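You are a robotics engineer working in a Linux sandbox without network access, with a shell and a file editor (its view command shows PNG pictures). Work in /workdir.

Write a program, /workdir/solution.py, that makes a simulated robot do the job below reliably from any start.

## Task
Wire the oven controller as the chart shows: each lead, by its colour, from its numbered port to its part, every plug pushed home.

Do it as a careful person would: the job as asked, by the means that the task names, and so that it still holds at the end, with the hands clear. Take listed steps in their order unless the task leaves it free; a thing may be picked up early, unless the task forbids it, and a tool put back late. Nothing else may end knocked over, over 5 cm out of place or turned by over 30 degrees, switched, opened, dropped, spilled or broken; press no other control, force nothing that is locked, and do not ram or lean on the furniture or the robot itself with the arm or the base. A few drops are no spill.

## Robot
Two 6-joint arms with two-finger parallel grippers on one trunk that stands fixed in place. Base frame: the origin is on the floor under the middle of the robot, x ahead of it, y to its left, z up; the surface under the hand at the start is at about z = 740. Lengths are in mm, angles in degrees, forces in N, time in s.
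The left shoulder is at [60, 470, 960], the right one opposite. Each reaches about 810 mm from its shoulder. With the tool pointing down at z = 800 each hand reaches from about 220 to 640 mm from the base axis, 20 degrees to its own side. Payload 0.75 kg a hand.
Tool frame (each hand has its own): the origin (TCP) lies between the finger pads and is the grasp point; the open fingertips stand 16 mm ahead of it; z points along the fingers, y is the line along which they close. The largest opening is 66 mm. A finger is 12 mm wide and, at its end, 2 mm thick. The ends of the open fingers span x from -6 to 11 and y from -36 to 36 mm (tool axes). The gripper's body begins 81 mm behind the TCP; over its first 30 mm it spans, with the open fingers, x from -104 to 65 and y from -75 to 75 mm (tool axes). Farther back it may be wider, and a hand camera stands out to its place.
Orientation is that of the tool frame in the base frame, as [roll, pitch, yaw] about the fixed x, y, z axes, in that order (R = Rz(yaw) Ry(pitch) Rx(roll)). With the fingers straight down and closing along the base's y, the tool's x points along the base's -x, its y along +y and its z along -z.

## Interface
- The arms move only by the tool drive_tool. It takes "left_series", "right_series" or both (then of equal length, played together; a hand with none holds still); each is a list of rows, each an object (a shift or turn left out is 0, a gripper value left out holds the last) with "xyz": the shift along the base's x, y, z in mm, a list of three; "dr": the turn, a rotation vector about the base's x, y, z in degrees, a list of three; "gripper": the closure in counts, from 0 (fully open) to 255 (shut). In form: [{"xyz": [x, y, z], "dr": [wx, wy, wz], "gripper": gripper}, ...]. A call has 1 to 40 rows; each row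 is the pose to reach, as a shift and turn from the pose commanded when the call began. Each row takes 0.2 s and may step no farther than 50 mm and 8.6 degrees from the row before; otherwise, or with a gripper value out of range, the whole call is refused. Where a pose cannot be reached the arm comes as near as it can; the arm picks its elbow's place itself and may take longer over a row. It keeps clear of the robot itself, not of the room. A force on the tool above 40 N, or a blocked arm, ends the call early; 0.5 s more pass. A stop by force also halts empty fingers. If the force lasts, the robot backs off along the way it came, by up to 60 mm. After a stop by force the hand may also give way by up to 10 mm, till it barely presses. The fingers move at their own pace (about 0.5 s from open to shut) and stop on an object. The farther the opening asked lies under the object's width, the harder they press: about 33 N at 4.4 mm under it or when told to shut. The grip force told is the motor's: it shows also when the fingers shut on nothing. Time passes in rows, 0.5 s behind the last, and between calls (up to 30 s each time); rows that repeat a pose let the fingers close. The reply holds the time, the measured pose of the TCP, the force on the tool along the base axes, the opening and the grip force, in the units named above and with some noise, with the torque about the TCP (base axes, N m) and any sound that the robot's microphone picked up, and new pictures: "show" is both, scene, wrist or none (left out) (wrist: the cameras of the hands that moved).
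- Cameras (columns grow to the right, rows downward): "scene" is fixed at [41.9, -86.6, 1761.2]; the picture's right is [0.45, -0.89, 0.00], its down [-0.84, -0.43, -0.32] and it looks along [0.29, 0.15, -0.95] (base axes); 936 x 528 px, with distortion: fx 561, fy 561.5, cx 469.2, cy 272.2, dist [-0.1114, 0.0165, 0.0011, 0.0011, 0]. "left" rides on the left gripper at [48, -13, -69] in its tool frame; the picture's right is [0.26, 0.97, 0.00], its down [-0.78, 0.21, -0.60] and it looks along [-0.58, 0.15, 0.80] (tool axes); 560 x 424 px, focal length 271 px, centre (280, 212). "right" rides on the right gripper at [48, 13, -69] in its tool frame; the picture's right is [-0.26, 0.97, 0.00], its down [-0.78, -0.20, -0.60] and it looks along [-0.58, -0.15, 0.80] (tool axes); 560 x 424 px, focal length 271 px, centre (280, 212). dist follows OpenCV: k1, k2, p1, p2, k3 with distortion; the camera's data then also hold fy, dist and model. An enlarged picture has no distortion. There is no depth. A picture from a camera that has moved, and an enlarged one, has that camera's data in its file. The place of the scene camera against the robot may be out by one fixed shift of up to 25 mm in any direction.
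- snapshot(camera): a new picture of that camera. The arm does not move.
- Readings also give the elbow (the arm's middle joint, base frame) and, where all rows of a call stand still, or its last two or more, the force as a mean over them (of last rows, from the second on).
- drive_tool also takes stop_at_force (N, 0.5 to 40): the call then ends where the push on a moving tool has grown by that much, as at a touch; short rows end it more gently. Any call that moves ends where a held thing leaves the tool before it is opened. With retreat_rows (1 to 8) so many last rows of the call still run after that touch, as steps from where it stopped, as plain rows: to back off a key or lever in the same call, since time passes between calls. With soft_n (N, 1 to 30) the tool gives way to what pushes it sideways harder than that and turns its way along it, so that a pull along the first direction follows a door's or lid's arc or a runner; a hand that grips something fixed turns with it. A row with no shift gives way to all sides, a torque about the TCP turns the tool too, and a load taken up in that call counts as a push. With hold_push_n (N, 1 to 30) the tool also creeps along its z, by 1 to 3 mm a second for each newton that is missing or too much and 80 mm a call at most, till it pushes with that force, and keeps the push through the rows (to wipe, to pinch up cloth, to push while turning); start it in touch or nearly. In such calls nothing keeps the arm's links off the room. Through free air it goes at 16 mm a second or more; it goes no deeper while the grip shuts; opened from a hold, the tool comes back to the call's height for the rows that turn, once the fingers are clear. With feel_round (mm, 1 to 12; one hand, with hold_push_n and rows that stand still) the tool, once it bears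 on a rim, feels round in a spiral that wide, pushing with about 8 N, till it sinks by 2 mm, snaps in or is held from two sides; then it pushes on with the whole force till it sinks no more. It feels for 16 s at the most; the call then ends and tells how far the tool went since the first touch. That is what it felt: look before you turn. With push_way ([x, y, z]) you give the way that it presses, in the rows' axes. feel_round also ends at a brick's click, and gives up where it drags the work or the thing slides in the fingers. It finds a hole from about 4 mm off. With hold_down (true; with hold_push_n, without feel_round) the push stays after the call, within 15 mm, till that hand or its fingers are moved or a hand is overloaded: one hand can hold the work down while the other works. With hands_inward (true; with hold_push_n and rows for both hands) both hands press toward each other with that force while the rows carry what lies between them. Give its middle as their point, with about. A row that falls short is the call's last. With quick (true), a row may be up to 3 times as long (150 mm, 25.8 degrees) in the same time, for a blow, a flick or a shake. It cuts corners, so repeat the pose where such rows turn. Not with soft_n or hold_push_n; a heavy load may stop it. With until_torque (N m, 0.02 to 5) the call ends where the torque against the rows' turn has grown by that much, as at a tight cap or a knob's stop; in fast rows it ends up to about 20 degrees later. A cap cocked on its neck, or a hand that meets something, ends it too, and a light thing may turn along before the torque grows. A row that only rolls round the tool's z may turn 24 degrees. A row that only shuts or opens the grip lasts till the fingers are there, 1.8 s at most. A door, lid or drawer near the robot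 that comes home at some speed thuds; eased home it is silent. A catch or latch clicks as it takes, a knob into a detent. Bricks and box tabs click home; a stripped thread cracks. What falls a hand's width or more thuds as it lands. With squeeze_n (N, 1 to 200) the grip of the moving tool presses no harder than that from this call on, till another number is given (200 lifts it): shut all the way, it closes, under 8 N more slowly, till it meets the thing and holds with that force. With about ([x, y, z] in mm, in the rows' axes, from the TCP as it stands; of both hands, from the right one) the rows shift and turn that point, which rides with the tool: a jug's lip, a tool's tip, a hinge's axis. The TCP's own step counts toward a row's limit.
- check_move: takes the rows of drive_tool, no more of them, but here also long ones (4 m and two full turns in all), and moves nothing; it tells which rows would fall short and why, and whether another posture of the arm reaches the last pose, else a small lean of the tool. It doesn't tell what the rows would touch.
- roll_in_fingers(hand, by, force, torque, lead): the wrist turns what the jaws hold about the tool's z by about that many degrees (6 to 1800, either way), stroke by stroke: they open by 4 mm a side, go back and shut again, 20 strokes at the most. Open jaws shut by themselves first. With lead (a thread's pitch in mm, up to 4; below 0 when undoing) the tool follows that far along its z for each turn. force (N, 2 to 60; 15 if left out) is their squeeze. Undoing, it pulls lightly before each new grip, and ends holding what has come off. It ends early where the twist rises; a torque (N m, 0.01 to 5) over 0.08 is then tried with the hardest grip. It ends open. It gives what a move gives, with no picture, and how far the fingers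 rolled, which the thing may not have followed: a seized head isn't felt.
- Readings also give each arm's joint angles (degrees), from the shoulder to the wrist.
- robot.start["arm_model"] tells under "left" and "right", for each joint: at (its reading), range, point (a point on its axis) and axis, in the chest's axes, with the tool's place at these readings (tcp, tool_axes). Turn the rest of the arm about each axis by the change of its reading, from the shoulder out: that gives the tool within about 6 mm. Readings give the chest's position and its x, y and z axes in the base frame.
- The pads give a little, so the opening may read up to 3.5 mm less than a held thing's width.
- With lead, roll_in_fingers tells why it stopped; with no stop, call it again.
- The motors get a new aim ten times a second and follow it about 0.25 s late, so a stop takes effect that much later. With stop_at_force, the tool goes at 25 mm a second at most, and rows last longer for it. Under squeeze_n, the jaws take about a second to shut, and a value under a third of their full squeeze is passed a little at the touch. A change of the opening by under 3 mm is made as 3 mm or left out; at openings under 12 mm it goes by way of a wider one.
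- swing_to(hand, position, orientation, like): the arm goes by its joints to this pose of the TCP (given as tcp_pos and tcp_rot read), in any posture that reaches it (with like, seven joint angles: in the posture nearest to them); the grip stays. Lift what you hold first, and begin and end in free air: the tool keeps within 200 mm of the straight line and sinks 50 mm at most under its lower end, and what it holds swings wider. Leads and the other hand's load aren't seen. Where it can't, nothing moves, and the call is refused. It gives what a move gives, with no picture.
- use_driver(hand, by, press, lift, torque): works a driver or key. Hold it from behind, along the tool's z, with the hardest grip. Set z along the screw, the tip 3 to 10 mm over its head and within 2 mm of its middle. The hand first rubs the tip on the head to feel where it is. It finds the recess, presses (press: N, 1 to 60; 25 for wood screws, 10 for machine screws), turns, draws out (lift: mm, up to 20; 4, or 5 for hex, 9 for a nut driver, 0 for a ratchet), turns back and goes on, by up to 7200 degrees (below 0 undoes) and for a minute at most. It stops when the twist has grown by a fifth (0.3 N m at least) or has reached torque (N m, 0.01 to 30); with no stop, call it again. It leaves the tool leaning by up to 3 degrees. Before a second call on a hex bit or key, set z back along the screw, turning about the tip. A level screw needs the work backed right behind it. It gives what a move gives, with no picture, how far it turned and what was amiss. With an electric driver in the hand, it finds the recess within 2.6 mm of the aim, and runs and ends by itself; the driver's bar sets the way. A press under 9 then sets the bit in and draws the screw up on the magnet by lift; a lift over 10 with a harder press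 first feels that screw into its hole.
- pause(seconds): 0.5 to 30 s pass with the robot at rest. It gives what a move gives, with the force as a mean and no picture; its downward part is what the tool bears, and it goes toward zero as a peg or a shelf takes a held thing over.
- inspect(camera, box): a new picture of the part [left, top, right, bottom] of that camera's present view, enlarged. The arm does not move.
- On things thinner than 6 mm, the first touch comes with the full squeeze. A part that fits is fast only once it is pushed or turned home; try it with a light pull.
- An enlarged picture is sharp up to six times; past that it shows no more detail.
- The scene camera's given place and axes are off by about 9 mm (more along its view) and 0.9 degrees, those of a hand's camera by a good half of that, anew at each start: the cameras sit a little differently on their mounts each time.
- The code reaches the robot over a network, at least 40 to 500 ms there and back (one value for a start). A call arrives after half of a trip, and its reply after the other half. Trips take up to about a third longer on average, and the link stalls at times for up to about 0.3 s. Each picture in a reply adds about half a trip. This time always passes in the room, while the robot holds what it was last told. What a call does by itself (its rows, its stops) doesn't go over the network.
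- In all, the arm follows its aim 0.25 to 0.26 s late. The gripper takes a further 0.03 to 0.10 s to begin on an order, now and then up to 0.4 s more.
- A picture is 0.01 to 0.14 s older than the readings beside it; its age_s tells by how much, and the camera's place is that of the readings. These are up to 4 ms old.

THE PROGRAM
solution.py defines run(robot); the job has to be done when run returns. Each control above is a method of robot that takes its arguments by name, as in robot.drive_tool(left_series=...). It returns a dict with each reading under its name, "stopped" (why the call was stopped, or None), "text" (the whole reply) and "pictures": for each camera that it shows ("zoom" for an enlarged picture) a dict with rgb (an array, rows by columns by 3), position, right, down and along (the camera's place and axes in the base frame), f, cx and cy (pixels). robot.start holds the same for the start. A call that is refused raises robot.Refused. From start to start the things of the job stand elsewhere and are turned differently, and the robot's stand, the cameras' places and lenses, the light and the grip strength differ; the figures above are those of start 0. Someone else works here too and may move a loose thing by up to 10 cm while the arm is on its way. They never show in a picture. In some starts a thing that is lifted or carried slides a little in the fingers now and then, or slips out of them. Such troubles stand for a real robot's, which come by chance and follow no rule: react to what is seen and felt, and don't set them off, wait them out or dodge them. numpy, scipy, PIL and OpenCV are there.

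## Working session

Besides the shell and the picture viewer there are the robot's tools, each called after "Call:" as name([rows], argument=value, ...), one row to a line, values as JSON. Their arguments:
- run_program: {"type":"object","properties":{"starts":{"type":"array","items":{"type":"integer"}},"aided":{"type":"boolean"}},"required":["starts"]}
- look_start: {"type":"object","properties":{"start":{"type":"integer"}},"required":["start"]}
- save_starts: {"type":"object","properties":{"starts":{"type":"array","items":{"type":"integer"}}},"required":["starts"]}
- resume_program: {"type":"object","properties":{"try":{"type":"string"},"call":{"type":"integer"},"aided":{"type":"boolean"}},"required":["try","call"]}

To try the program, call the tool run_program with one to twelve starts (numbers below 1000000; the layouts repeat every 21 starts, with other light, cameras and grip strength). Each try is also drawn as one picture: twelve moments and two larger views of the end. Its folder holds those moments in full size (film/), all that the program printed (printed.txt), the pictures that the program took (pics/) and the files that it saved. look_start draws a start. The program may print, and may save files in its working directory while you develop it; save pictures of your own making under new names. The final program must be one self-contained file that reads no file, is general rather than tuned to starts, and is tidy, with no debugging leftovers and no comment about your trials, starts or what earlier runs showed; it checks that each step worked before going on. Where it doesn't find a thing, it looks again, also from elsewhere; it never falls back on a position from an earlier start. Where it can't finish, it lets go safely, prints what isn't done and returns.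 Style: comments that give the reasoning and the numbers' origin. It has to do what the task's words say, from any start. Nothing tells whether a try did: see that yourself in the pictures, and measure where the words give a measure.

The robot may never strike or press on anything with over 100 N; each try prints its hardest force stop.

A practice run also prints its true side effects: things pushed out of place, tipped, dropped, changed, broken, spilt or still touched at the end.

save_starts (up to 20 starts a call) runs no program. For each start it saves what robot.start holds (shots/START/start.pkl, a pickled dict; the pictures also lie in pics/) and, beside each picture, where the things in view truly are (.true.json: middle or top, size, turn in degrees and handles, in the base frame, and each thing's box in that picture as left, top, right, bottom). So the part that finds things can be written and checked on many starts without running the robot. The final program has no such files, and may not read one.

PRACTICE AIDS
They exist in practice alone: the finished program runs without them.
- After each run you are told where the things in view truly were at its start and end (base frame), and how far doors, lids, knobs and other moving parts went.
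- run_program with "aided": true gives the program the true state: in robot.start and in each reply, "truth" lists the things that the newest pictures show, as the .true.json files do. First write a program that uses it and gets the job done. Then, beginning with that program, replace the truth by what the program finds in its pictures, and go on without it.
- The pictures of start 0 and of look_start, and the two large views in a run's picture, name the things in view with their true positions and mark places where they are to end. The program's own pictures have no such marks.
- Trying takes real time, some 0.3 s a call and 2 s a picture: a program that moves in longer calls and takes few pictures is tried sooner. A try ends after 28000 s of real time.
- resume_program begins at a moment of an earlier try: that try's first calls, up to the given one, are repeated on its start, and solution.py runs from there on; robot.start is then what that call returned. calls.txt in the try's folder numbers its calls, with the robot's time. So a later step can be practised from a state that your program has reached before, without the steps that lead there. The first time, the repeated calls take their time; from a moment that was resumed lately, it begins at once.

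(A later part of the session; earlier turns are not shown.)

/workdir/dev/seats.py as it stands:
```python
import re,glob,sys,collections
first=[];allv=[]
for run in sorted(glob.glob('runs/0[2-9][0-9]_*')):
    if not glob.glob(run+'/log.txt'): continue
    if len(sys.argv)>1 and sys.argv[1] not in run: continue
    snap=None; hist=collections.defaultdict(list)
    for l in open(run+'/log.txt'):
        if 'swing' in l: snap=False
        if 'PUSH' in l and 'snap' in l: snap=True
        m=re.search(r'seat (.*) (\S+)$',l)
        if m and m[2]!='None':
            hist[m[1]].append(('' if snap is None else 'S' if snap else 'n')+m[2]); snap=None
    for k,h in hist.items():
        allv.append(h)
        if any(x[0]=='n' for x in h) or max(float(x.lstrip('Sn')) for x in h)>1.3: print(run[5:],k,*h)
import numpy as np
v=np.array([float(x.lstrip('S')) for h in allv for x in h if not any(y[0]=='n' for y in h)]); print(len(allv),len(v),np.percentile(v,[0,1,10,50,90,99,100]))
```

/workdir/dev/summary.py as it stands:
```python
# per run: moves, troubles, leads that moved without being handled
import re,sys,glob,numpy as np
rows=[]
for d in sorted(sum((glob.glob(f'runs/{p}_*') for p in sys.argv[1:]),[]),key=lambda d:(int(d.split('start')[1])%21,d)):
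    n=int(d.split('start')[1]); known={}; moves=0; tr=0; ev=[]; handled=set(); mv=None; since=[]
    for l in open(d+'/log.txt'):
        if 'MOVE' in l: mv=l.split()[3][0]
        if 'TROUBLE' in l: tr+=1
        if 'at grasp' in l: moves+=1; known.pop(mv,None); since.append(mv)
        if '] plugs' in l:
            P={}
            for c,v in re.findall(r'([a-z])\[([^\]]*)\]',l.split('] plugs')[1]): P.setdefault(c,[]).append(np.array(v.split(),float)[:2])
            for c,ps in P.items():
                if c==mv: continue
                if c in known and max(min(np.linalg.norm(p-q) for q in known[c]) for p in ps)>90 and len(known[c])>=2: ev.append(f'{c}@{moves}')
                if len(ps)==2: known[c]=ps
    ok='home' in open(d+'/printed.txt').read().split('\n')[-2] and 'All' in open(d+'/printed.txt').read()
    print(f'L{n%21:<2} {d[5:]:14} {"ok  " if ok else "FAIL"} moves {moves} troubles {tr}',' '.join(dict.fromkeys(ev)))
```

Call:
run_program(starts=[159,160,161,162,163,164,165,166,168,169,170,171])

```text
start 159: the program ran to its end; ended at 1890 s after 1321 calls; force stops 1, the hardest at 40 N; side effects: none; picture: runs/040_start159/film.png
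truly, at the start (base frame, mm): red lead middle [256.0, 330.0, 743.0]; red plug middle [380.0, 371.0, 747.0], turned -83.0 degrees; red plug middle [386.0, 319.0, 747.0], turned -83.0 degrees; white lead middle [291.0, 125.0, 743.0]; white plug middle [422.0, 139.0, 747.0], turned -95.0 degrees; white plug middle [418.0, 88.0, 747.0], turned -95.0 degrees; blue lead middle [288.0, -129.0, 745.0]; blue plug middle [393.0, -45.0, 747.0], turned -64.0 degrees; blue plug middle [412.0, -99.0, 747.0], turned -63.0 degrees; yellow lead middle [315.0, -217.0, 743.0]; yellow plug middle [449.0, -186.0, 747.0], turned -89.0 degrees; yellow plug middle [441.0, -239.0, 747.0], turned -85.0 degrees; green lead middle [315.0, -259.0, 745.0]; green plug middle [438.0, -303.0, 747.0], turned -122.0 degrees; green plug middle [409.0, -347.0, 747.0], turned -122.0 degrees
truly, at the end (base frame, mm): red lead middle [382.0, -127.0, 758.0]; red plug middle [491.0, 20.0, 780.0], turned -90.0 degrees; red plug middle [491.0, -280.0, 780.0], turned -90.0 degrees; white lead middle [384.0, -218.0, 757.0]; white plug middle [491.0, -60.0, 780.0], turned -90.0 degrees; white plug middle [491.0, -375.0, 780.0], turned -90.0 degrees; blue lead middle [379.0, -36.0, 758.0]; blue plug middle [491.0, -175.0, 780.0], turned 90.0 degrees; blue plug middle [491.0, 100.0, 780.0], turned 90.0 degrees; yellow lead middle [369.0, 92.0, 757.0]; yellow plug middle [491.0, -20.0, 780.0], turned 90.0 degrees; yellow plug middle [491.0, 205.0, 780.0], turned 90.0 degrees; green lead middle [377.0, 192.0, 758.0]; green plug middle [491.0, 330.0, 780.0], turned -90.0 degrees; green plug middle [491.0, 60.0, 780.0], turned -90.0 degrees
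All ten plugs are home.

start 160: the program ran to its end; ended at 1499 s after 1038 calls; force stops 0; side effects: none; picture: runs/040_start160/film.png
truly, at the start (base frame, mm): red lead middle [324.0, 409.0, 743.0]; red plug middle [443.0, 463.0, 747.0], turned -77.0 degrees; red plug middle [454.0, 413.0, 747.0], turned -77.0 degrees; white lead middle [374.0, 229.0, 743.0]; white plug middle [507.0, 222.0, 747.0], turned -104.0 degrees; white plug middle [494.0, 172.0, 747.0], turned -104.0 degrees; blue lead middle [338.0, 28.0, 743.0]; blue plug middle [440.0, 109.0, 747.0], turned -63.0 degrees; blue plug middle [463.0, 63.0, 747.0], turned -63.0 degrees; yellow lead middle [341.0, -110.0, 743.0]; yellow plug middle [433.0, -14.0, 747.0], turned -55.0 degrees; yellow plug middle [463.0, -57.0, 747.0], turned -55.0 degrees; green lead middle [260.0, -152.0, 742.0]; green plug middle [381.0, -203.0, 747.0], turned -121.0 degrees; green plug middle [352.0, -245.0, 747.0], turned -126.0 degrees
truly, at the end (base frame, mm): red lead middle [432.0, -28.0, 758.0]; red plug middle [541.0, 120.0, 780.0], turned -90.0 degrees; red plug middle [541.0, -180.0, 780.0], turned -90.0 degrees; white lead middle [434.0, -115.0, 757.0]; white plug middle [541.0, 40.0, 780.0], turned -90.0 degrees; white plug middle [541.0, -275.0, 780.0], turned -90.0 degrees; blue lead middle [429.0, 62.0, 758.0]; blue plug middle [541.0, -75.0, 780.0], turned 90.0 degrees; blue plug middle [541.0, 200.0, 780.0], turned 90.0 degrees; yellow lead middle [417.0, 188.0, 756.0]; yellow plug middle [541.0, 305.0, 780.0], turned -90.0 degrees; yellow plug middle [541.0, 80.0, 780.0], turned -90.0 degrees; green lead middle [426.0, 292.0, 758.0]; green plug middle [541.0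, 430.0, 780.0], turned -90.0 degrees; green plug middle [541.0, 160.0, 780.0], turned -90.0 degrees
All ten plugs are home.

start 161: the program ran to its end; ended at 1501 s after 1061 calls; force stops 1, the hardest at 40 N; side effects: none; picture: runs/040_start161/film.png
truly, at the start (base frame, mm): red lead middle [323.0, 191.0, 743.0]; red plug middle [420.0, 277.0, 747.0], turned -62.0 degrees; red plug middle [448.0, 230.0, 747.0], turned -65.0 degrees; white lead middle [356.0, 173.0, 744.0]; white plug middle [496.0, 175.0, 747.0], turned -104.0 degrees; white plug middle [469.0, 115.0, 747.0], turned -100.0 degrees; blue lead middle [298.0, 5.0, 743.0]; blue plug middle [427.0, 18.0, 747.0], turned -96.0 degrees; blue plug middle [422.0, -33.0, 747.0], turned -96.0 degrees; yellow lead middle [325.0, -199.0, 743.0]; yellow plug middle [440.0, -133.0, 747.0], turned -71.0 degrees; yellow plug middle [456.0, -181.0, 747.0], turned -71.0 degrees; green lead middle [361.0, -278.0, 744.0]; green plug middle [492.0, -280.0, 747.0], turned -102.0 degrees; green plug middle [481.0, -331.0, 747.0], turned -102.0 degrees
truly, at the end (base frame, mm): red lead middle [432.0, -129.0, 758.0]; red plug middle [541.0, 20.0, 780.0], turned -90.0 degrees; red plug middle [541.0, -280.0, 780.0], turned -90.0 degrees; white lead middle [450.0, -214.0, 772.0]; white plug middle [541.0, -60.0, 780.0], turned 90.0 degrees; white plug middle [541.0, -375.0, 780.0], turned 90.0 degrees; blue lead middle [428.0, -36.0, 755.0]; blue plug middle [541.0, 100.0, 780.0], turned -90.0 degrees; blue plug middle [541.0, -175.0, 780.0], turned -90.0 degrees; yellow lead middle [418.0, 87.0, 755.0]; yellow plug middle [541.0, 205.0, 780.0], turned -90.0 degrees; yellow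 plug middle [541.0, -20.0, 780.0], turned -90.0 degrees; green lead middle [426.0, 193.0, 758.0]; green plug middle [541.0, 330.0, 780.0], turned -90.0 degrees; green plug middle [541.0, 60.0, 780.0], turned -90.0 degrees
All ten plugs are home.

start 162: the program ran to its end; ended at 1665 s after 1069 calls; force stops 0; side effects: none; picture: runs/040_start162/film.png
truly, at the start (base frame, mm): red lead middle [281.0, 380.0, 742.0]; red plug middle [412.0, 380.0, 747.0], turned -101.0 degrees; red plug middle [402.0, 330.0, 747.0], turned -101.0 degrees; white lead middle [326.0, 115.0, 743.0]; white plug middle [435.0, 191.0, 747.0], turned -67.0 degrees; white plug middle [454.0, 143.0, 747.0], turned -65.0 degrees; blue lead middle [359.0, 45.0, 744.0]; blue plug middle [484.0, 85.0, 747.0], turned -84.0 degrees; blue plug middle [489.0, 33.0, 747.0], turned -84.0 degrees; yellow lead middle [343.0, -79.0, 743.0]; yellow plug middle [461.0, -20.0, 747.0], turned -75.0 degrees; yellow plug middle [475.0, -70.0, 747.0], turned -75.0 degrees; green lead middle [326.0, -333.0, 743.0]; green plug middle [443.0, -274.0, 747.0], turned -75.0 degrees; green plug middle [456.0, -324.0, 747.0], turned -75.0 degrees
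truly, at the end (base frame, mm): red lead middle [432.0, -79.0, 757.0]; red plug middle [541.0, 70.0, 780.0], turned -90.0 degrees; red plug middle [541.0, -230.0, 780.0], turned -90.0 degrees; white lead middle [454.0, -165.0, 770.0]; white plug middle [541.0, -325.0, 780.0], turned -90.0 degrees; white plug middle [541.0, -10.0, 780.0], turned -90.0 degrees; blue lead middle [429.0, 11.0, 758.0]; blue plug middle [541.0, -125.0, 780.0], turned 90.0 degrees; blue plug middle [541.0, 150.0, 780.0], turned 90.0 degrees; yellow lead middle [417.0, 141.0, 758.0]; yellow plug middle [541.0, 255.0, 780.0], turned -90.0 degrees; yellow plug middle [541.0, 30.0, 780.0], turned -90.0 degrees; green lead middle [426.0, 243.0, 758.0]; green plug middle [541.0, 380.0, 780.0], turned -90.0 degrees; green plug middle [541.0, 110.0, 780.0], turned -90.0 degrees
All ten plugs are home.

start 163: the program ran to its end; ended at 1565 s after 1057 calls; force stops 0; side effects: none; picture: runs/040_start163/film.png
truly, at the start (base frame, mm): red lead middle [346.0, 442.0, 743.0]; red plug middle [470.0, 483.0, 747.0], turned -83.0 degrees; red plug middle [477.0, 432.0, 747.0], turned -83.0 degrees; white lead middle [321.0, 181.0, 744.0]; white plug middle [450.0, 218.0, 747.0], turned -82.0 degrees; white plug middle [451.0, 165.0, 747.0], turned -87.0 degrees; blue lead middle [325.0, 134.0, 744.0]; blue plug middle [454.0, 96.0, 747.0], turned -114.0 degrees; blue plug middle [425.0, 61.0, 747.0], turned -113.0 degrees; yellow lead middle [395.0, -104.0, 743.0]; yellow plug middle [488.0, -9.0, 747.0], turned -56.0 degrees; yellow plug middle [516.0, -52.0, 747.0], turned -55.0 degrees; green lead middle [362.0, -327.0, 743.0]; green plug middle [471.0, -256.0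, 747.0], turned -69.0 degrees; green plug middle [490.0, -304.0, 747.0], turned -69.0 degrees
truly, at the end (base frame, mm): red lead middle [432.0, -28.0, 759.0]; red plug middle [541.0, -180.0, 780.0], turned -90.0 degrees; white lead middle [434.0, -115.0, 757.0]; white plug middle [541.0, -275.0, 780.0], turned -90.0 degrees; blue lead middle [430.0, 61.0, 757.0]; blue plug middle [541.0, -75.0, 780.0], turned 90.0 degrees; yellow lead middle [418.0, 192.0, 756.0]; yellow plug middle [541.0, 305.0, 780.0], turned -90.0 degrees; green lead middle [426.0, 293.0, 761.0]; green plug middle [541.0, 430.0, 780.0], turned 90.0 degrees
All ten plugs are home.

start 164: the program ran to its end; ended at 1880 s after 1143 calls; force stops 0; side effects: none; picture: runs/040_start164/film.png
truly, at the start (base frame, mm): red lead middle [318.0, 220.0, 743.0]; red plug middle [427.0, 291.0, 747.0], turned -68.0 degrees; red plug middle [447.0, 243.0, 747.0], turned -68.0 degrees; white lead middle [283.0, 164.0, 744.0]; white plug middle [416.0, 154.0, 747.0], turned -104.0 degrees; white plug middle [401.0, 104.0, 747.0], turned -106.0 degrees; blue lead middle [310.0, -102.0, 743.0]; blue plug middle [400.0, -12.0, 747.0], turned -59.0 degrees; blue plug middle [434.0, -52.0, 747.0], turned -58.0 degrees; yellow lead middle [322.0, -120.0, 744.0]; yellow plug middle [460.0, -137.0, 747.0], turned -101.0 degrees; yellow plug middle [429.0, -191.0, 747.0], turned -115.0 degrees; green lead middle [314.0, -391.0, 743.0]; green plug middle [414.0, -306.0, 747.0], turned -61.0 degrees; green plug middle [439.0, -352.0, 747.0], turned -61.0 degrees
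truly, at the end (base frame, mm): red lead middle [383.0, -128.0, 756.0]; red plug middle [491.0, 20.0, 780.0], turned -90.0 degrees; red plug middle [491.0, -280.0, 780.0], turned -90.0 degrees; white lead middle [385.0, -210.0, 760.0]; white plug middle [491.0, -375.0, 780.0], turned 90.0 degrees; white plug middle [491.0, -60.0, 780.0], turned 90.0 degrees; blue lead middle [420.0, -59.0, 765.0]; blue plug middle [491.0, -175.0, 780.0], turned -90.0 degrees; blue plug middle [491.0, 100.0, 780.0], turned -90.0 degrees; yellow lead middle [404.0, 45.0, 777.0]; yellow plug middle [491.0, -20.0, 780.0], turned -90.0 degrees; green lead middle [376.0, 192.0, 758.0]; green plug middle [491.0, 330.0, 780.0], turned -90.0 degrees; green plug middle [491.0, 60.0, 780.0], turned -90.0 degrees
All ten plugs are home.

start 165: the program ran to its end; ended at 1580 s after 1088 calls; force stops 1, the hardest at 40 N; side effects: none; picture: runs/040_start165/film.png
truly, at the start (base frame, mm): red lead middle [314.0, 342.0, 743.0]; red plug middle [427.0, 408.0, 747.0], turned -71.0 degrees; red plug middle [443.0, 359.0, 747.0], turned -71.0 degrees; white lead middle [359.0, 185.0, 743.0]; white plug middle [467.0, 262.0, 747.0], turned -66.0 degrees; white plug middle [488.0, 215.0, 747.0], turned -66.0 degrees; blue lead middle [350.0, 15.0, 744.0]; blue plug middle [425.0, 111.0, 747.0], turned -54.0 degrees; blue plug middle [486.0, 65.0, 747.0], turned -61.0 degrees; yellow lead middle [337.0, -17.0, 743.0]; yellow plug middle [464.0, -56.0, 747.0], turned -119.0 degrees; yellow plug middle [439.0, -102.0, 747.0], turned -118.0 degrees; green lead middle [298.0, -261.0, 743.0]; green plug middle [427.0, -279.0, 747.0], turned -109.0 degrees; green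 plug middle [410.0, -328.0, 747.0], turned -109.0 degrees
truly, at the end (base frame, mm): red lead middle [432.0, -78.0, 758.0]; red plug middle [541.0, 70.0, 780.0], turned -90.0 degrees; red plug middle [541.0, -230.0, 780.0], turned -90.0 degrees; white lead middle [434.0, -166.0, 757.0]; white plug middle [541.0, -10.0, 780.0], turned -90.0 degrees; white plug middle [541.0, -325.0, 780.0], turned -90.0 degrees; blue lead middle [429.0, 12.0, 757.0]; blue plug middle [541.0, -125.0, 780.0], turned 90.0 degrees; blue plug middle [541.0, 150.0, 780.0], turned 90.0 degrees; yellow lead middle [417.0, 141.0, 756.0]; yellow plug middle [541.0, 255.0, 780.0], turned -90.0 degrees; yellow plug middle [541.0, 30.0, 780.0], turned -90.0 degrees; green lead middle [425.0, 242.0, 758.0]; green plug middle [541.0, 380.0, 780.0], turned -90.0 degrees; green plug middle [541.0, 110.0, 780.0], turned -90.0 degrees
All ten plugs are home.

start 166: the program ran to its end; ended at 1337 s after 1008 calls; force stops 0; side effects: none; picture: runs/040_start166/film.png
truly, at the start (base frame, mm): red lead middle [259.0, 356.0, 741.0]; red plug middle [387.0, 380.0, 747.0], turned -91.0 degrees; red plug middle [386.0, 330.0, 747.0], turned -91.0 degrees; white lead middle [333.0, 173.0, 744.0]; white plug middle [460.0, 210.0, 747.0], turned -86.0 degrees; white plug middle [465.0, 158.0, 747.0], turned -85.0 degrees; blue lead middle [372.0, 76.0, 743.0]; blue plug middle [501.0, 96.0, 747.0], turned -94.0 degrees; blue plug middle [499.0, 44.0, 747.0], turned -92.0 degrees; yellow lead middle [301.0, -115.0, 744.0]; yellow plug middle [396.0, -24.0, 747.0], turned -55.0 degrees; yellow plug middle [426.0, -66.0, 747.0], turned -55.0 degrees; green lead middle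 [305.0, -199.0, 744.0]; green plug middle [435.0, -206.0, 747.0], turned -105.0 degrees; green plug middle [423.0, -257.0, 747.0], turned -104.0 degrees
truly, at the end (base frame, mm): red lead middle [432.0, -26.0, 761.0]; red plug middle [541.0, 120.0, 780.0], turned -90.0 degrees; red plug middle [541.0, -180.0, 780.0], turned -90.0 degrees; white lead middle [434.0, -114.0, 757.0]; white plug middle [541.0, 40.0, 780.0], turned -90.0 degrees; white plug middle [541.0, -275.0, 780.0], turned -90.0 degrees; blue lead middle [429.0, 62.0, 757.0]; blue plug middle [541.0, -75.0, 780.0], turned 90.0 degrees; blue plug middle [541.0, 200.0, 780.0], turned 90.0 degrees; yellow lead middle [419.0, 193.0, 758.0]; yellow plug middle [541.0, 80.0, 780.0], turned 90.0 degrees; yellow plug middle [541.0, 305.0, 780.0], turned 90.0 degrees; green lead middle [425.0, 293.0, 759.0]; green plug middle [541.0, 430.0, 780.0], turned -90.0 degrees; green plug middle [541.0, 160.0, 780.0], turned -90.0 degrees
All ten plugs are home.

start 168: the program ran to its end; ended at 1322 s after 1050 calls; force stops 0; side effects: none; picture: runs/040_start168/film.png
truly, at the start (base frame, mm): red lead middle [321.0, 249.0, 744.0]; red plug middle [454.0, 271.0, 747.0], turned -90.0 degrees; red plug middle [443.0, 219.0, 747.0], turned -91.0 degrees; white lead middle [277.0, 137.0, 744.0]; white plug middle [406.0, 162.0, 747.0], turned -88.0 degrees; white plug middle [407.0, 108.0, 747.0], turned -93.0 degrees; blue lead middle [330.0, -5.0, 743.0]; blue plug middle [455.0, -54.0, 747.0], turned -118.0 degrees; blue plug middle [423.0, -89.0, 747.0], turned -123.0 degrees; yellow lead middle [301.0, -227.0, 743.0]; yellow plug middle [413.0, -156.0, 747.0], turned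 -69.0 degrees; yellow plug middle [432.0, -204.0, 747.0], turned -69.0 degrees; green lead middle [283.0, -357.0, 743.0]; green plug middle [382.0, -271.0, 747.0], turned -60.0 degrees; green plug middle [407.0, -316.0, 747.0], turned -60.0 degrees
truly, at the end (base frame, mm): red lead middle [382.0, -128.0, 759.0]; red plug middle [491.0, 20.0, 780.0], turned -90.0 degrees; red plug middle [491.0, -280.0, 780.0], turned -90.0 degrees; white lead middle [384.0, -216.0, 757.0]; white plug middle [491.0, -60.0, 780.0], turned -90.0 degrees; white plug middle [491.0, -375.0, 780.0], turned -90.0 degrees; blue lead middle [379.0, -36.0, 757.0]; blue plug middle [491.0, -175.0, 780.0], turned 90.0 degrees; blue plug middle [491.0, 100.0, 780.0], turned 90.0 degrees; yellow lead middle [368.0, 95.0, 755.0]; yellow plug middle [491.0, 205.0, 780.0], turned -90.0 degrees; yellow plug middle [491.0, -20.0, 780.0], turned -90.0 degrees; green lead middle [376.0, 194.0, 758.0]; green plug middle [491.0, 330.0, 780.0], turned -90.0 degrees; green plug middle [491.0, 60.0, 780.0], turned -90.0 degrees
All ten plugs are home.

start 169: the program ran to its end; ended at 1512 s after 1069 calls; force stops 0; side effects: none; picture: runs/040_start169/film.png
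truly, at the start (base frame, mm): red lead middle [347.0, 306.0, 743.0]; red plug middle [445.0, 388.0, 747.0], turned -60.0 degrees; red plug middle [473.0, 346.0, 747.0], turned -67.0 degrees; white lead middle [313.0, 191.0, 744.0]; white plug middle [437.0, 204.0, 747.0], turned -99.0 degrees; white plug middle [448.0, 150.0, 747.0], turned -96.0 degrees; blue lead middle [334.0, 25.0, 743.0]; blue plug middle [462.0, 54.0, 747.0], turned -88.0 degrees; blue plug middle [463.0, 3.0, 747.0], turned -88.0 degrees; yellow lead middle [320.0, -137.0, 744.0]; yellow plug middle [430.0, -63.0, 747.0], turned -67.0 degrees; yellow plug middle [450.0, -110.0, 747.0], turned -67.0 degrees; green lead middle [340.0, -228.0, 744.0]; green plug middle [470.0, -238.0, 747.0], turned -107.0 degrees; green plug middle [455.0, -288.0, 747.0], turned -107.0 degrees
truly, at the end (base frame, mm): red lead middle [431.0, -32.0, 760.0]; red plug middle [541.0, 120.0, 780.0], turned -90.0 degrees; red plug middle [541.0, -180.0, 780.0], turned -90.0 degrees; white lead middle [437.0, -125.0, 764.0]; white plug middle [541.0, -275.0, 780.0], turned 90.0 degrees; white plug middle [541.0, 40.0, 780.0], turned -90.0 degrees; blue lead middle [428.0, 61.0, 755.0]; blue plug middle [541.0, 200.0, 780.0], turned -90.0 degrees; blue plug middle [541.0, -75.0, 780.0], turned -90.0 degrees; yellow lead middle [417.0, 191.0, 758.0]; yellow plug middle [541.0, 305.0, 780.0], turned -90.0 degrees; yellow plug middle [541.0, 80.0, 780.0], turned -90.0 degrees; green lead middle [425.0, 293.0, 758.0]; green plug middle [541.0, 430.0, 780.0], turned -90.0 degrees; green plug middle [541.0, 160.0, 780.0], turned -90.0 degrees
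All ten plugs are home.

start 170: the program ran to its end; ended at 1521 s after 1033 calls; force stops 0; side effects: none; picture: runs/040_start170/film.png
truly, at the start (base frame, mm): red lead middle [336.0, 285.0, 743.0]; red plug middle [442.0, 362.0, 747.0], turned -66.0 degrees; red plug middle [463.0, 315.0, 747.0], turned -66.0 degrees; white lead middle [301.0, 149.0, 743.0]; white plug middle [433.0, 143.0, 747.0], turned -104.0 degrees; white plug middle [421.0, 92.0, 747.0], turned -104.0 degrees; blue lead middle [323.0, -70.0, 743.0]; blue plug middle [444.0, -25.0, 747.0], turned -79.0 degrees; blue plug middle [455.0, -76.0, 747.0], turned -84.0 degrees; yellow lead middle [363.0, -197.0, 744.0]; yellow plug middle [496.0, -193.0, 747.0], turned -99.0 degrees; yellow plug middle [487.0, -244.0, 747.0], turned -101.0 degrees; green lead middle [326.0, -288.0, 744.0]; green plug middle [447.0, -332.0, 747.0], turned -120.0 degrees; green plug middle [422.0, -378.0, 747.0], turned -120.0 degrees
truly, at the end (base frame, mm): red lead middle [432.0, -127.0, 758.0]; red plug middle [541.0, 20.0, 780.0], turned -90.0 degrees; red plug middle [541.0, -280.0, 780.0], turned -90.0 degrees; white lead middle [434.0, -216.0, 757.0]; white plug middle [541.0, -60.0, 780.0], turned -89.0 degrees; white plug middle [541.0, -375.0, 780.0], turned -90.0 degrees; blue lead middle [429.0, -36.0, 758.0]; blue plug middle [541.0, -175.0, 780.0], turned 90.0 degrees; blue plug middle [541.0, 100.0, 780.0], turned 90.0 degrees; yellow lead middle [417.0, 88.0, 756.0]; yellow plug middle [541.0, 205.0, 780.0], turned -90.0 degrees; yellow plug middle [541.0, -20.0, 780.0], turned -90.0 degrees; green lead middle [426.0, 192.0, 758.0]; green plug middle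 [541.0, 330.0, 780.0], turned -90.0 degrees; green plug middle [541.0, 60.0, 780.0], turned -90.0 degrees
All ten plugs are home.

start 171: the program ran to its end; ended at 1379 s after 1033 calls; force stops 1, the hardest at 40 N; side effects: none; picture: runs/040_start171/film.png
truly, at the start (base frame, mm): red lead middle [323.0, 383.0, 743.0]; red plug middle [453.0, 390.0, 747.0], turned -98.0 degrees; red plug middle [446.0, 339.0, 747.0], turned -98.0 degrees; white lead middle [321.0, 132.0, 743.0]; white plug middle [423.0, 207.0, 747.0], turned -62.0 degrees; white plug middle [451.0, 172.0, 747.0], turned -67.0 degrees; blue lead middle [281.0, 3.0, 743.0]; blue plug middle [407.0, -4.0, 747.0], turned -106.0 degrees; blue plug middle [402.0, -57.0, 747.0], turned -106.0 degrees; yellow lead middle [323.0, -122.0, 743.0]; yellow plug middle [454.0, -144.0, 747.0], turned -111.0 degrees; yellow plug middle [435.0, -192.0, 747.0], turned -111.0 degrees; green lead middle [306.0, -307.0, 743.0]; green plug middle [436.0, -307.0, 747.0], turned -102.0 degrees; green plug middle [426.0, -358.0, 747.0], turned -102.0 degrees
truly, at the end (base frame, mm): red lead middle [382.0, -127.0, 759.0]; red plug middle [491.0, 20.0, 780.0], turned -90.0 degrees; red plug middle [491.0, -280.0, 780.0], turned -89.0 degrees; white lead middle [384.0, -216.0, 757.0]; white plug middle [491.0, -60.0, 780.0], turned -90.0 degrees; white plug middle [491.0, -375.0, 780.0], turned -90.0 degrees; blue lead middle [379.0, -38.0, 758.0]; blue plug middle [491.0, -175.0, 780.0], turned 90.0 degrees; blue plug middle [491.0, 100.0, 780.0], turned 90.0 degrees; yellow lead middle [367.0, 94.0, 756.0]; yellow plug middle [491.0, 205.0, 780.0], turned -90.0 degrees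; yellow plug middle [491.0, -20.0, 780.0], turned -90.0 degrees; green lead middle [376.0, 192.0, 758.0]; green plug middle [491.0, 330.0, 780.0], turned -90.0 degrees; green plug middle [491.0, 60.0, 780.0], turned -90.0 degrees
All ten plugs are home.
```

```bash
cd /workdir; python3 dev/summary.py 040 | cut -c1-220; python3 dev/seats.py 040_ | tail -30 | cut -c1-200; grep -h TROUBLE runs/040_*/log.txt
```

```text
L0  040_start168   ok   moves 28 troubles 0 
L1  040_start169   ok   moves 28 troubles 0 
L2  040_start170   ok   moves 29 troubles 0 
L3  040_start171   ok   moves 27 troubles 0 
L12 040_start159   ok   moves 38 troubles 0 b@1 b@4 w@6 w@7 w@8 w@14 w@15 w@16 w@17 w@18 w@19
L13 040_start160   ok   moves 27 troubles 0 
L14 040_start161   ok   moves 28 troubles 0 
L15 040_start162   ok   moves 28 troubles 0 
L16 040_start163   ok   moves 28 troubles 0 
L17 040_start164   ok   moves 31 troubles 0 
L18 040_start165   ok   moves 27 troubles 0 
L19 040_start166   ok   moves 27 troubles 0 y@1
040_start163 port 3 n1.99 S0.48 0.2
120 238 [-1.01   -0.9363 -0.523  -0.155   0.143   0.5578  0.82  ]
```

View /workdir/runs/040_start164/film.png

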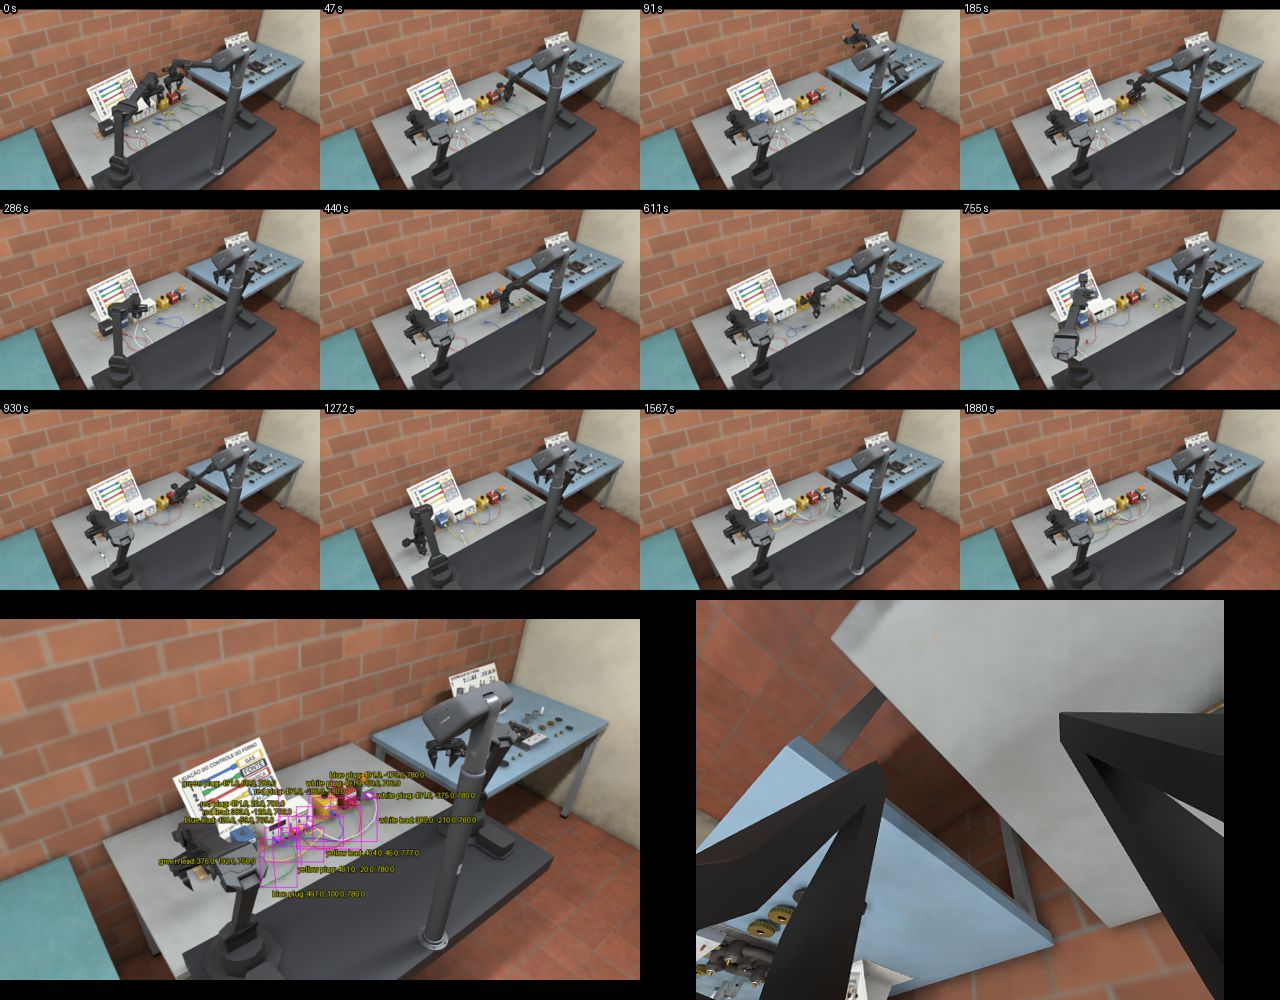

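```bash
cd /workdir; cat dev/pics.py; for s in 163 164; do grep -E "picture|seat" runs/040_start$s/log.txt | tail -18 | cut -c1-60 | tr '\n' ';'; echo; done; ls runs/040_start164/pics | tail -5
```

```text
# pics.py run cols scale call... : montage of tape pictures (nearest picture at or after the call), hand pictures turned upright
import sys,pickle,cv2,numpy as np; sys.path.insert(0,'.'); from lib0 import stream
T=stream(sys.argv[1]+'/tape.pkl'); cols,sc=int(sys.argv[2]),float(sys.argv[3]); ims=[]
for n in map(int,sys.argv[4:]):
    while not T[n][2]['pictures']: n+=1
    k,p=next(iter(T[n][2]['pictures'].items())); im=cv2.imdecode(p['rgb'],1)[...,::-1]
    if k!='scene': im=im[::-1,::-1]
    im=cv2.resize(np.ascontiguousarray(im),(int(560*sc),int(560*sc*im.shape[0]/im.shape[1])),interpolation=cv2.INTER_CUBIC if sc*560>im.shape[1] else cv2.INTER_AREA)
    cv2.putText(im,f'{n} {k}',(5,15),0,.5,(0,255,255),1); ims.append(im)
H=max(i.shape[0] for i in ims);W=ims[0].shape[1]; M=np.zeros(((len(ims)+cols-1)//cols*H,cols*W,3),np.uint8)
for k,i in enumerate(ims): M[k//cols*H:k//cols*H+i.shape[0],k%cols*W:k%cols*W+W]=i
cv2.imwrite('tmp/m.png',M)
[1045 1544s] seat FAISCA 0.03;[1047 1547s] picture right 271;[1047 1547s] seat ALARME -0.36;[1047 1547s] seat FAISCA None;[1049 1549s] picture right 271;[1049 1549s] seat FAISCA 0.01;[1049 1549s] seat GAS -0.45;[1052 1556s] picture left 271;[1052 1556s] seat port 5 0.1;[1052 1556s] seat port 4 -0.07;[1052 1556s] seat port 3 None;[1054 1559s] picture left 271;[1054 1559s] seat port 3 0.2;[1054 1559s] seat port 2 -0.24;[1054 1559s] seat port 1 -0.84;[1056 1562s] picture left 271;[1056 1562s] seat SONDA -0.29;[1056 1562s] seat FONTE -0.44;
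[1130 1852s] picture left 271;[1130 1852s] seat FONTE -0.38;[1133 1858s] picture right 271;[1133 1858s] seat ALARME 0.13;[1133 1858s] seat FAISCA None;[1135 1861s] picture right 271;[1135 1861s] seat FAISCA -0.17;[1135 1861s] seat GAS -0.49;[1137 1864s] picture right 271;[1137 1864s] seat port 5 0.18;[1137 1864s] seat port 4 0.07;[1137 1864s] seat port 3 -0.09;[1140 1872s] picture left 271;[1140 1872s] seat port 2 -0.45;[1140 1872s] seat port 1 -0.24;[1140 1872s] seat SONDA -0.23;[1142 1876s] picture left 271;[1142 1876s] seat FONTE -0.01;
987_right.png
989_right.json
989_right.png
991_right.json
991_right.png
```

```bash
cd /workdir; python3 dev/pics.py runs/040_start163 2 1 1052 1054; cp tmp/m.png tmp/m1.png; python3 dev/pics.py runs/040_start164 2 1 1137 1140; python3 -c "
import cv2,numpy as np
cv2.imwrite('tmp/m.png',np.vstack([cv2.imread('tmp/m1.png'),cv2.imread('tmp/m.png')]))"; grep -E "MOVE|order" runs/040_start159/log.txt | grep MOVE | awk '!s[$3 $4 $5 $6 $7]++' | cut -c1-150 | sed -n 1,200p | awk 'NR%2==0' | head -40
```

```text
[18 25s] MOVE green [ -92.98 -361.86  -31.84] right (0, 0) [-112. -612.    0.] 2.91 (-1, 549) HOIST -492.0
[83 123s] MOVE red [-123.83  349.61    6.04] left (0, 0) [-112.  468.    0.] 0.7 (1, 339) HOIST 348.0
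[145 208s] MOVE white [-82.14 120.18  -5.66] left (8, 0) [-112.  324.    0.] 1.73 (1, 235) HOIST 204.0
[207 301s] MOVE yellow [ -71.95 -317.33  -19.63] right (15, 0) [-112. -300.    0.] 2.28 (-1, 245) HOIST -420.0
[302 440s] MOVE blue [-198.19 -444.09 -123.79] right (0, 0) [-112. -564.    0.] 5.18 (-1, 418) HOIST -444.0
[368 538s] MOVE green [-123.91 -514.97    1.56] right (0, 0) [-232. -564.    0.] 6.48 (-1, 564) 
[400 576s] MOVE red [-109.43  468.18   -1.19] left (0, 0) [-112.  540.  -25.] 7.06 (1, 464) 
[416 597s] MOVE red [-125.42  382.16  -16.88] left (0, 0) [-152.  468.    0.] 4.34 (1, 464) 
[431 618s] MOVE white [-109.19  322.93  -12.98] left (0, 0) [-112.  420.    0.] 4.17 (1, 360) HOIST 300.0
[435 623s] MOVE white [-108.79  323.65  -15.35] left (0, 0) [-112.  420.    0.] 5.28 (1, 360) 
[451 644s] MOVE yellow [-135.59 -418.83  -12.86] right (0, 0) [-172. -348.  -25.] 13.03 None 
[467 667s] MOVE yellow [-119.08 -284.82   -0.58] right (0, 180) [-192.  -12.  -25.] 10.51 None 
[485 700s] MOVE yellow [-171.08 -349.34  -21.6 ] right (0, 0) [-152. -108.    0.] 8.52 None 
[491 708s] MOVE yellow [-182.38 -310.4   -59.01] right (0, 0) [-152. -108.    0.] 7.52 None 
[507 738s] MOVE yellow [-183.01  -11.16   30.77] left (25, 0) SONDA 5.02 None 
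[544 789s] MOVE yellow [-146.35 -100.32  -77.08] right (25, 0) port 4 2.8 None 
[603 872s] MOVE blue [-139.93 -476.63   10.63] right (0, 0) [-112. -228.    0.] 12.95 None 
[618 895s] MOVE blue [-110.86 -544.33  -66.6 ] right (0, 0) [-132. -300.  -25.] 10.75 None 
[635 922s] MOVE blue [ -95.22 -229.68    0.41] right (30, 0) [-132.   36.    0.] 7.39 None 
[650 945s] MOVE blue [-129.1  -279.91  -62.11] right (25, 0) GAS 4.16 None 
[687 998s] MOVE blue [-131.05   39.52   61.52] left (20, 0) port 1 2.0 None 
[735 1066s] MOVE white [-127.81  257.92  -28.33] left (0, 0) [-112.  108.    0.] 17.63 None 
[750 1088s] MOVE white [-109.02  408.02   60.96] left (0, 0) [-172.  204.    0.] 14.74 None 
[767 1116s] MOVE white [-110.65  109.99  -25.98] left (15, 0) [-212. -132.  -25.] 12.11 None 
[782 1138s] MOVE white [-165.77  196.7    58.4 ] left (30, 0) [-112.  -84.  -25.] 8.43 None 
[823 1197s] MOVE white [-212.74 -131.26  -47.96] right (20, 0) ALARME 5.31 None 
[861 1247s] MOVE white [-113.37 -101.29   59.91] right (20, 0) port 5 1.95 None 
[911 1314s] MOVE green [-224.87 -545.43    6.47] right (0, 0) [-112. -276.    0.] 20.68 None 
[927 1338s] MOVE green [-130.02 -588.03  -65.19] right (0, 0) [-192. -348.  -25.] 18.02 None 
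[944 1366s] MOVE green [-118.79 -275.55   -3.62] right (0, 0) [-232.  -12.   25.] 15.11 None 
[960 1390s] MOVE green [-189.16 -339.73  -51.09] right (15, 0) [-132.  -84.  -25.] 11.51 None 
[978 1424s] MOVE green [-233.38  -13.98   39.41] left (15, -180) [-132.  228.    0.] 9.12 None 
[1020 1480s] MOVE green [-137.4   -74.77  -61.58] left (30, 0) port 2 4.48 None 
[1076 1547s] MOVE green [-124.05  226.71   46.08] left (25, 0) FONTE 1.69 None 
[1114 1596s] MOVE red [-151.11  467.51   -0.29] left (0, 0) [-112.  228.   25.] 15.66 None 
[1130 1621s] MOVE red [-116.86  513.34   66.72] left (0, 0) [-172.  300.   25.] 13.32 None 
[1147 1648s] MOVE red [-104.97  231.92   -2.55] left (8, 0) [-212.  -36.    0.] 9.85 None 
[1163 1673s] MOVE red [-222.13  -23.21  -48.04] right (15, 180) [-212.  -84.  -25.] 11.1 None 
[1179 1703s] MOVE red [-175.19  278.79   59.21] left (30, 0) port 3 7.08 None 
[1242 1786s] MOVE red [-113.54  -62.74  -28.55] right (20, 0) FAISCA 2.76 None 
```

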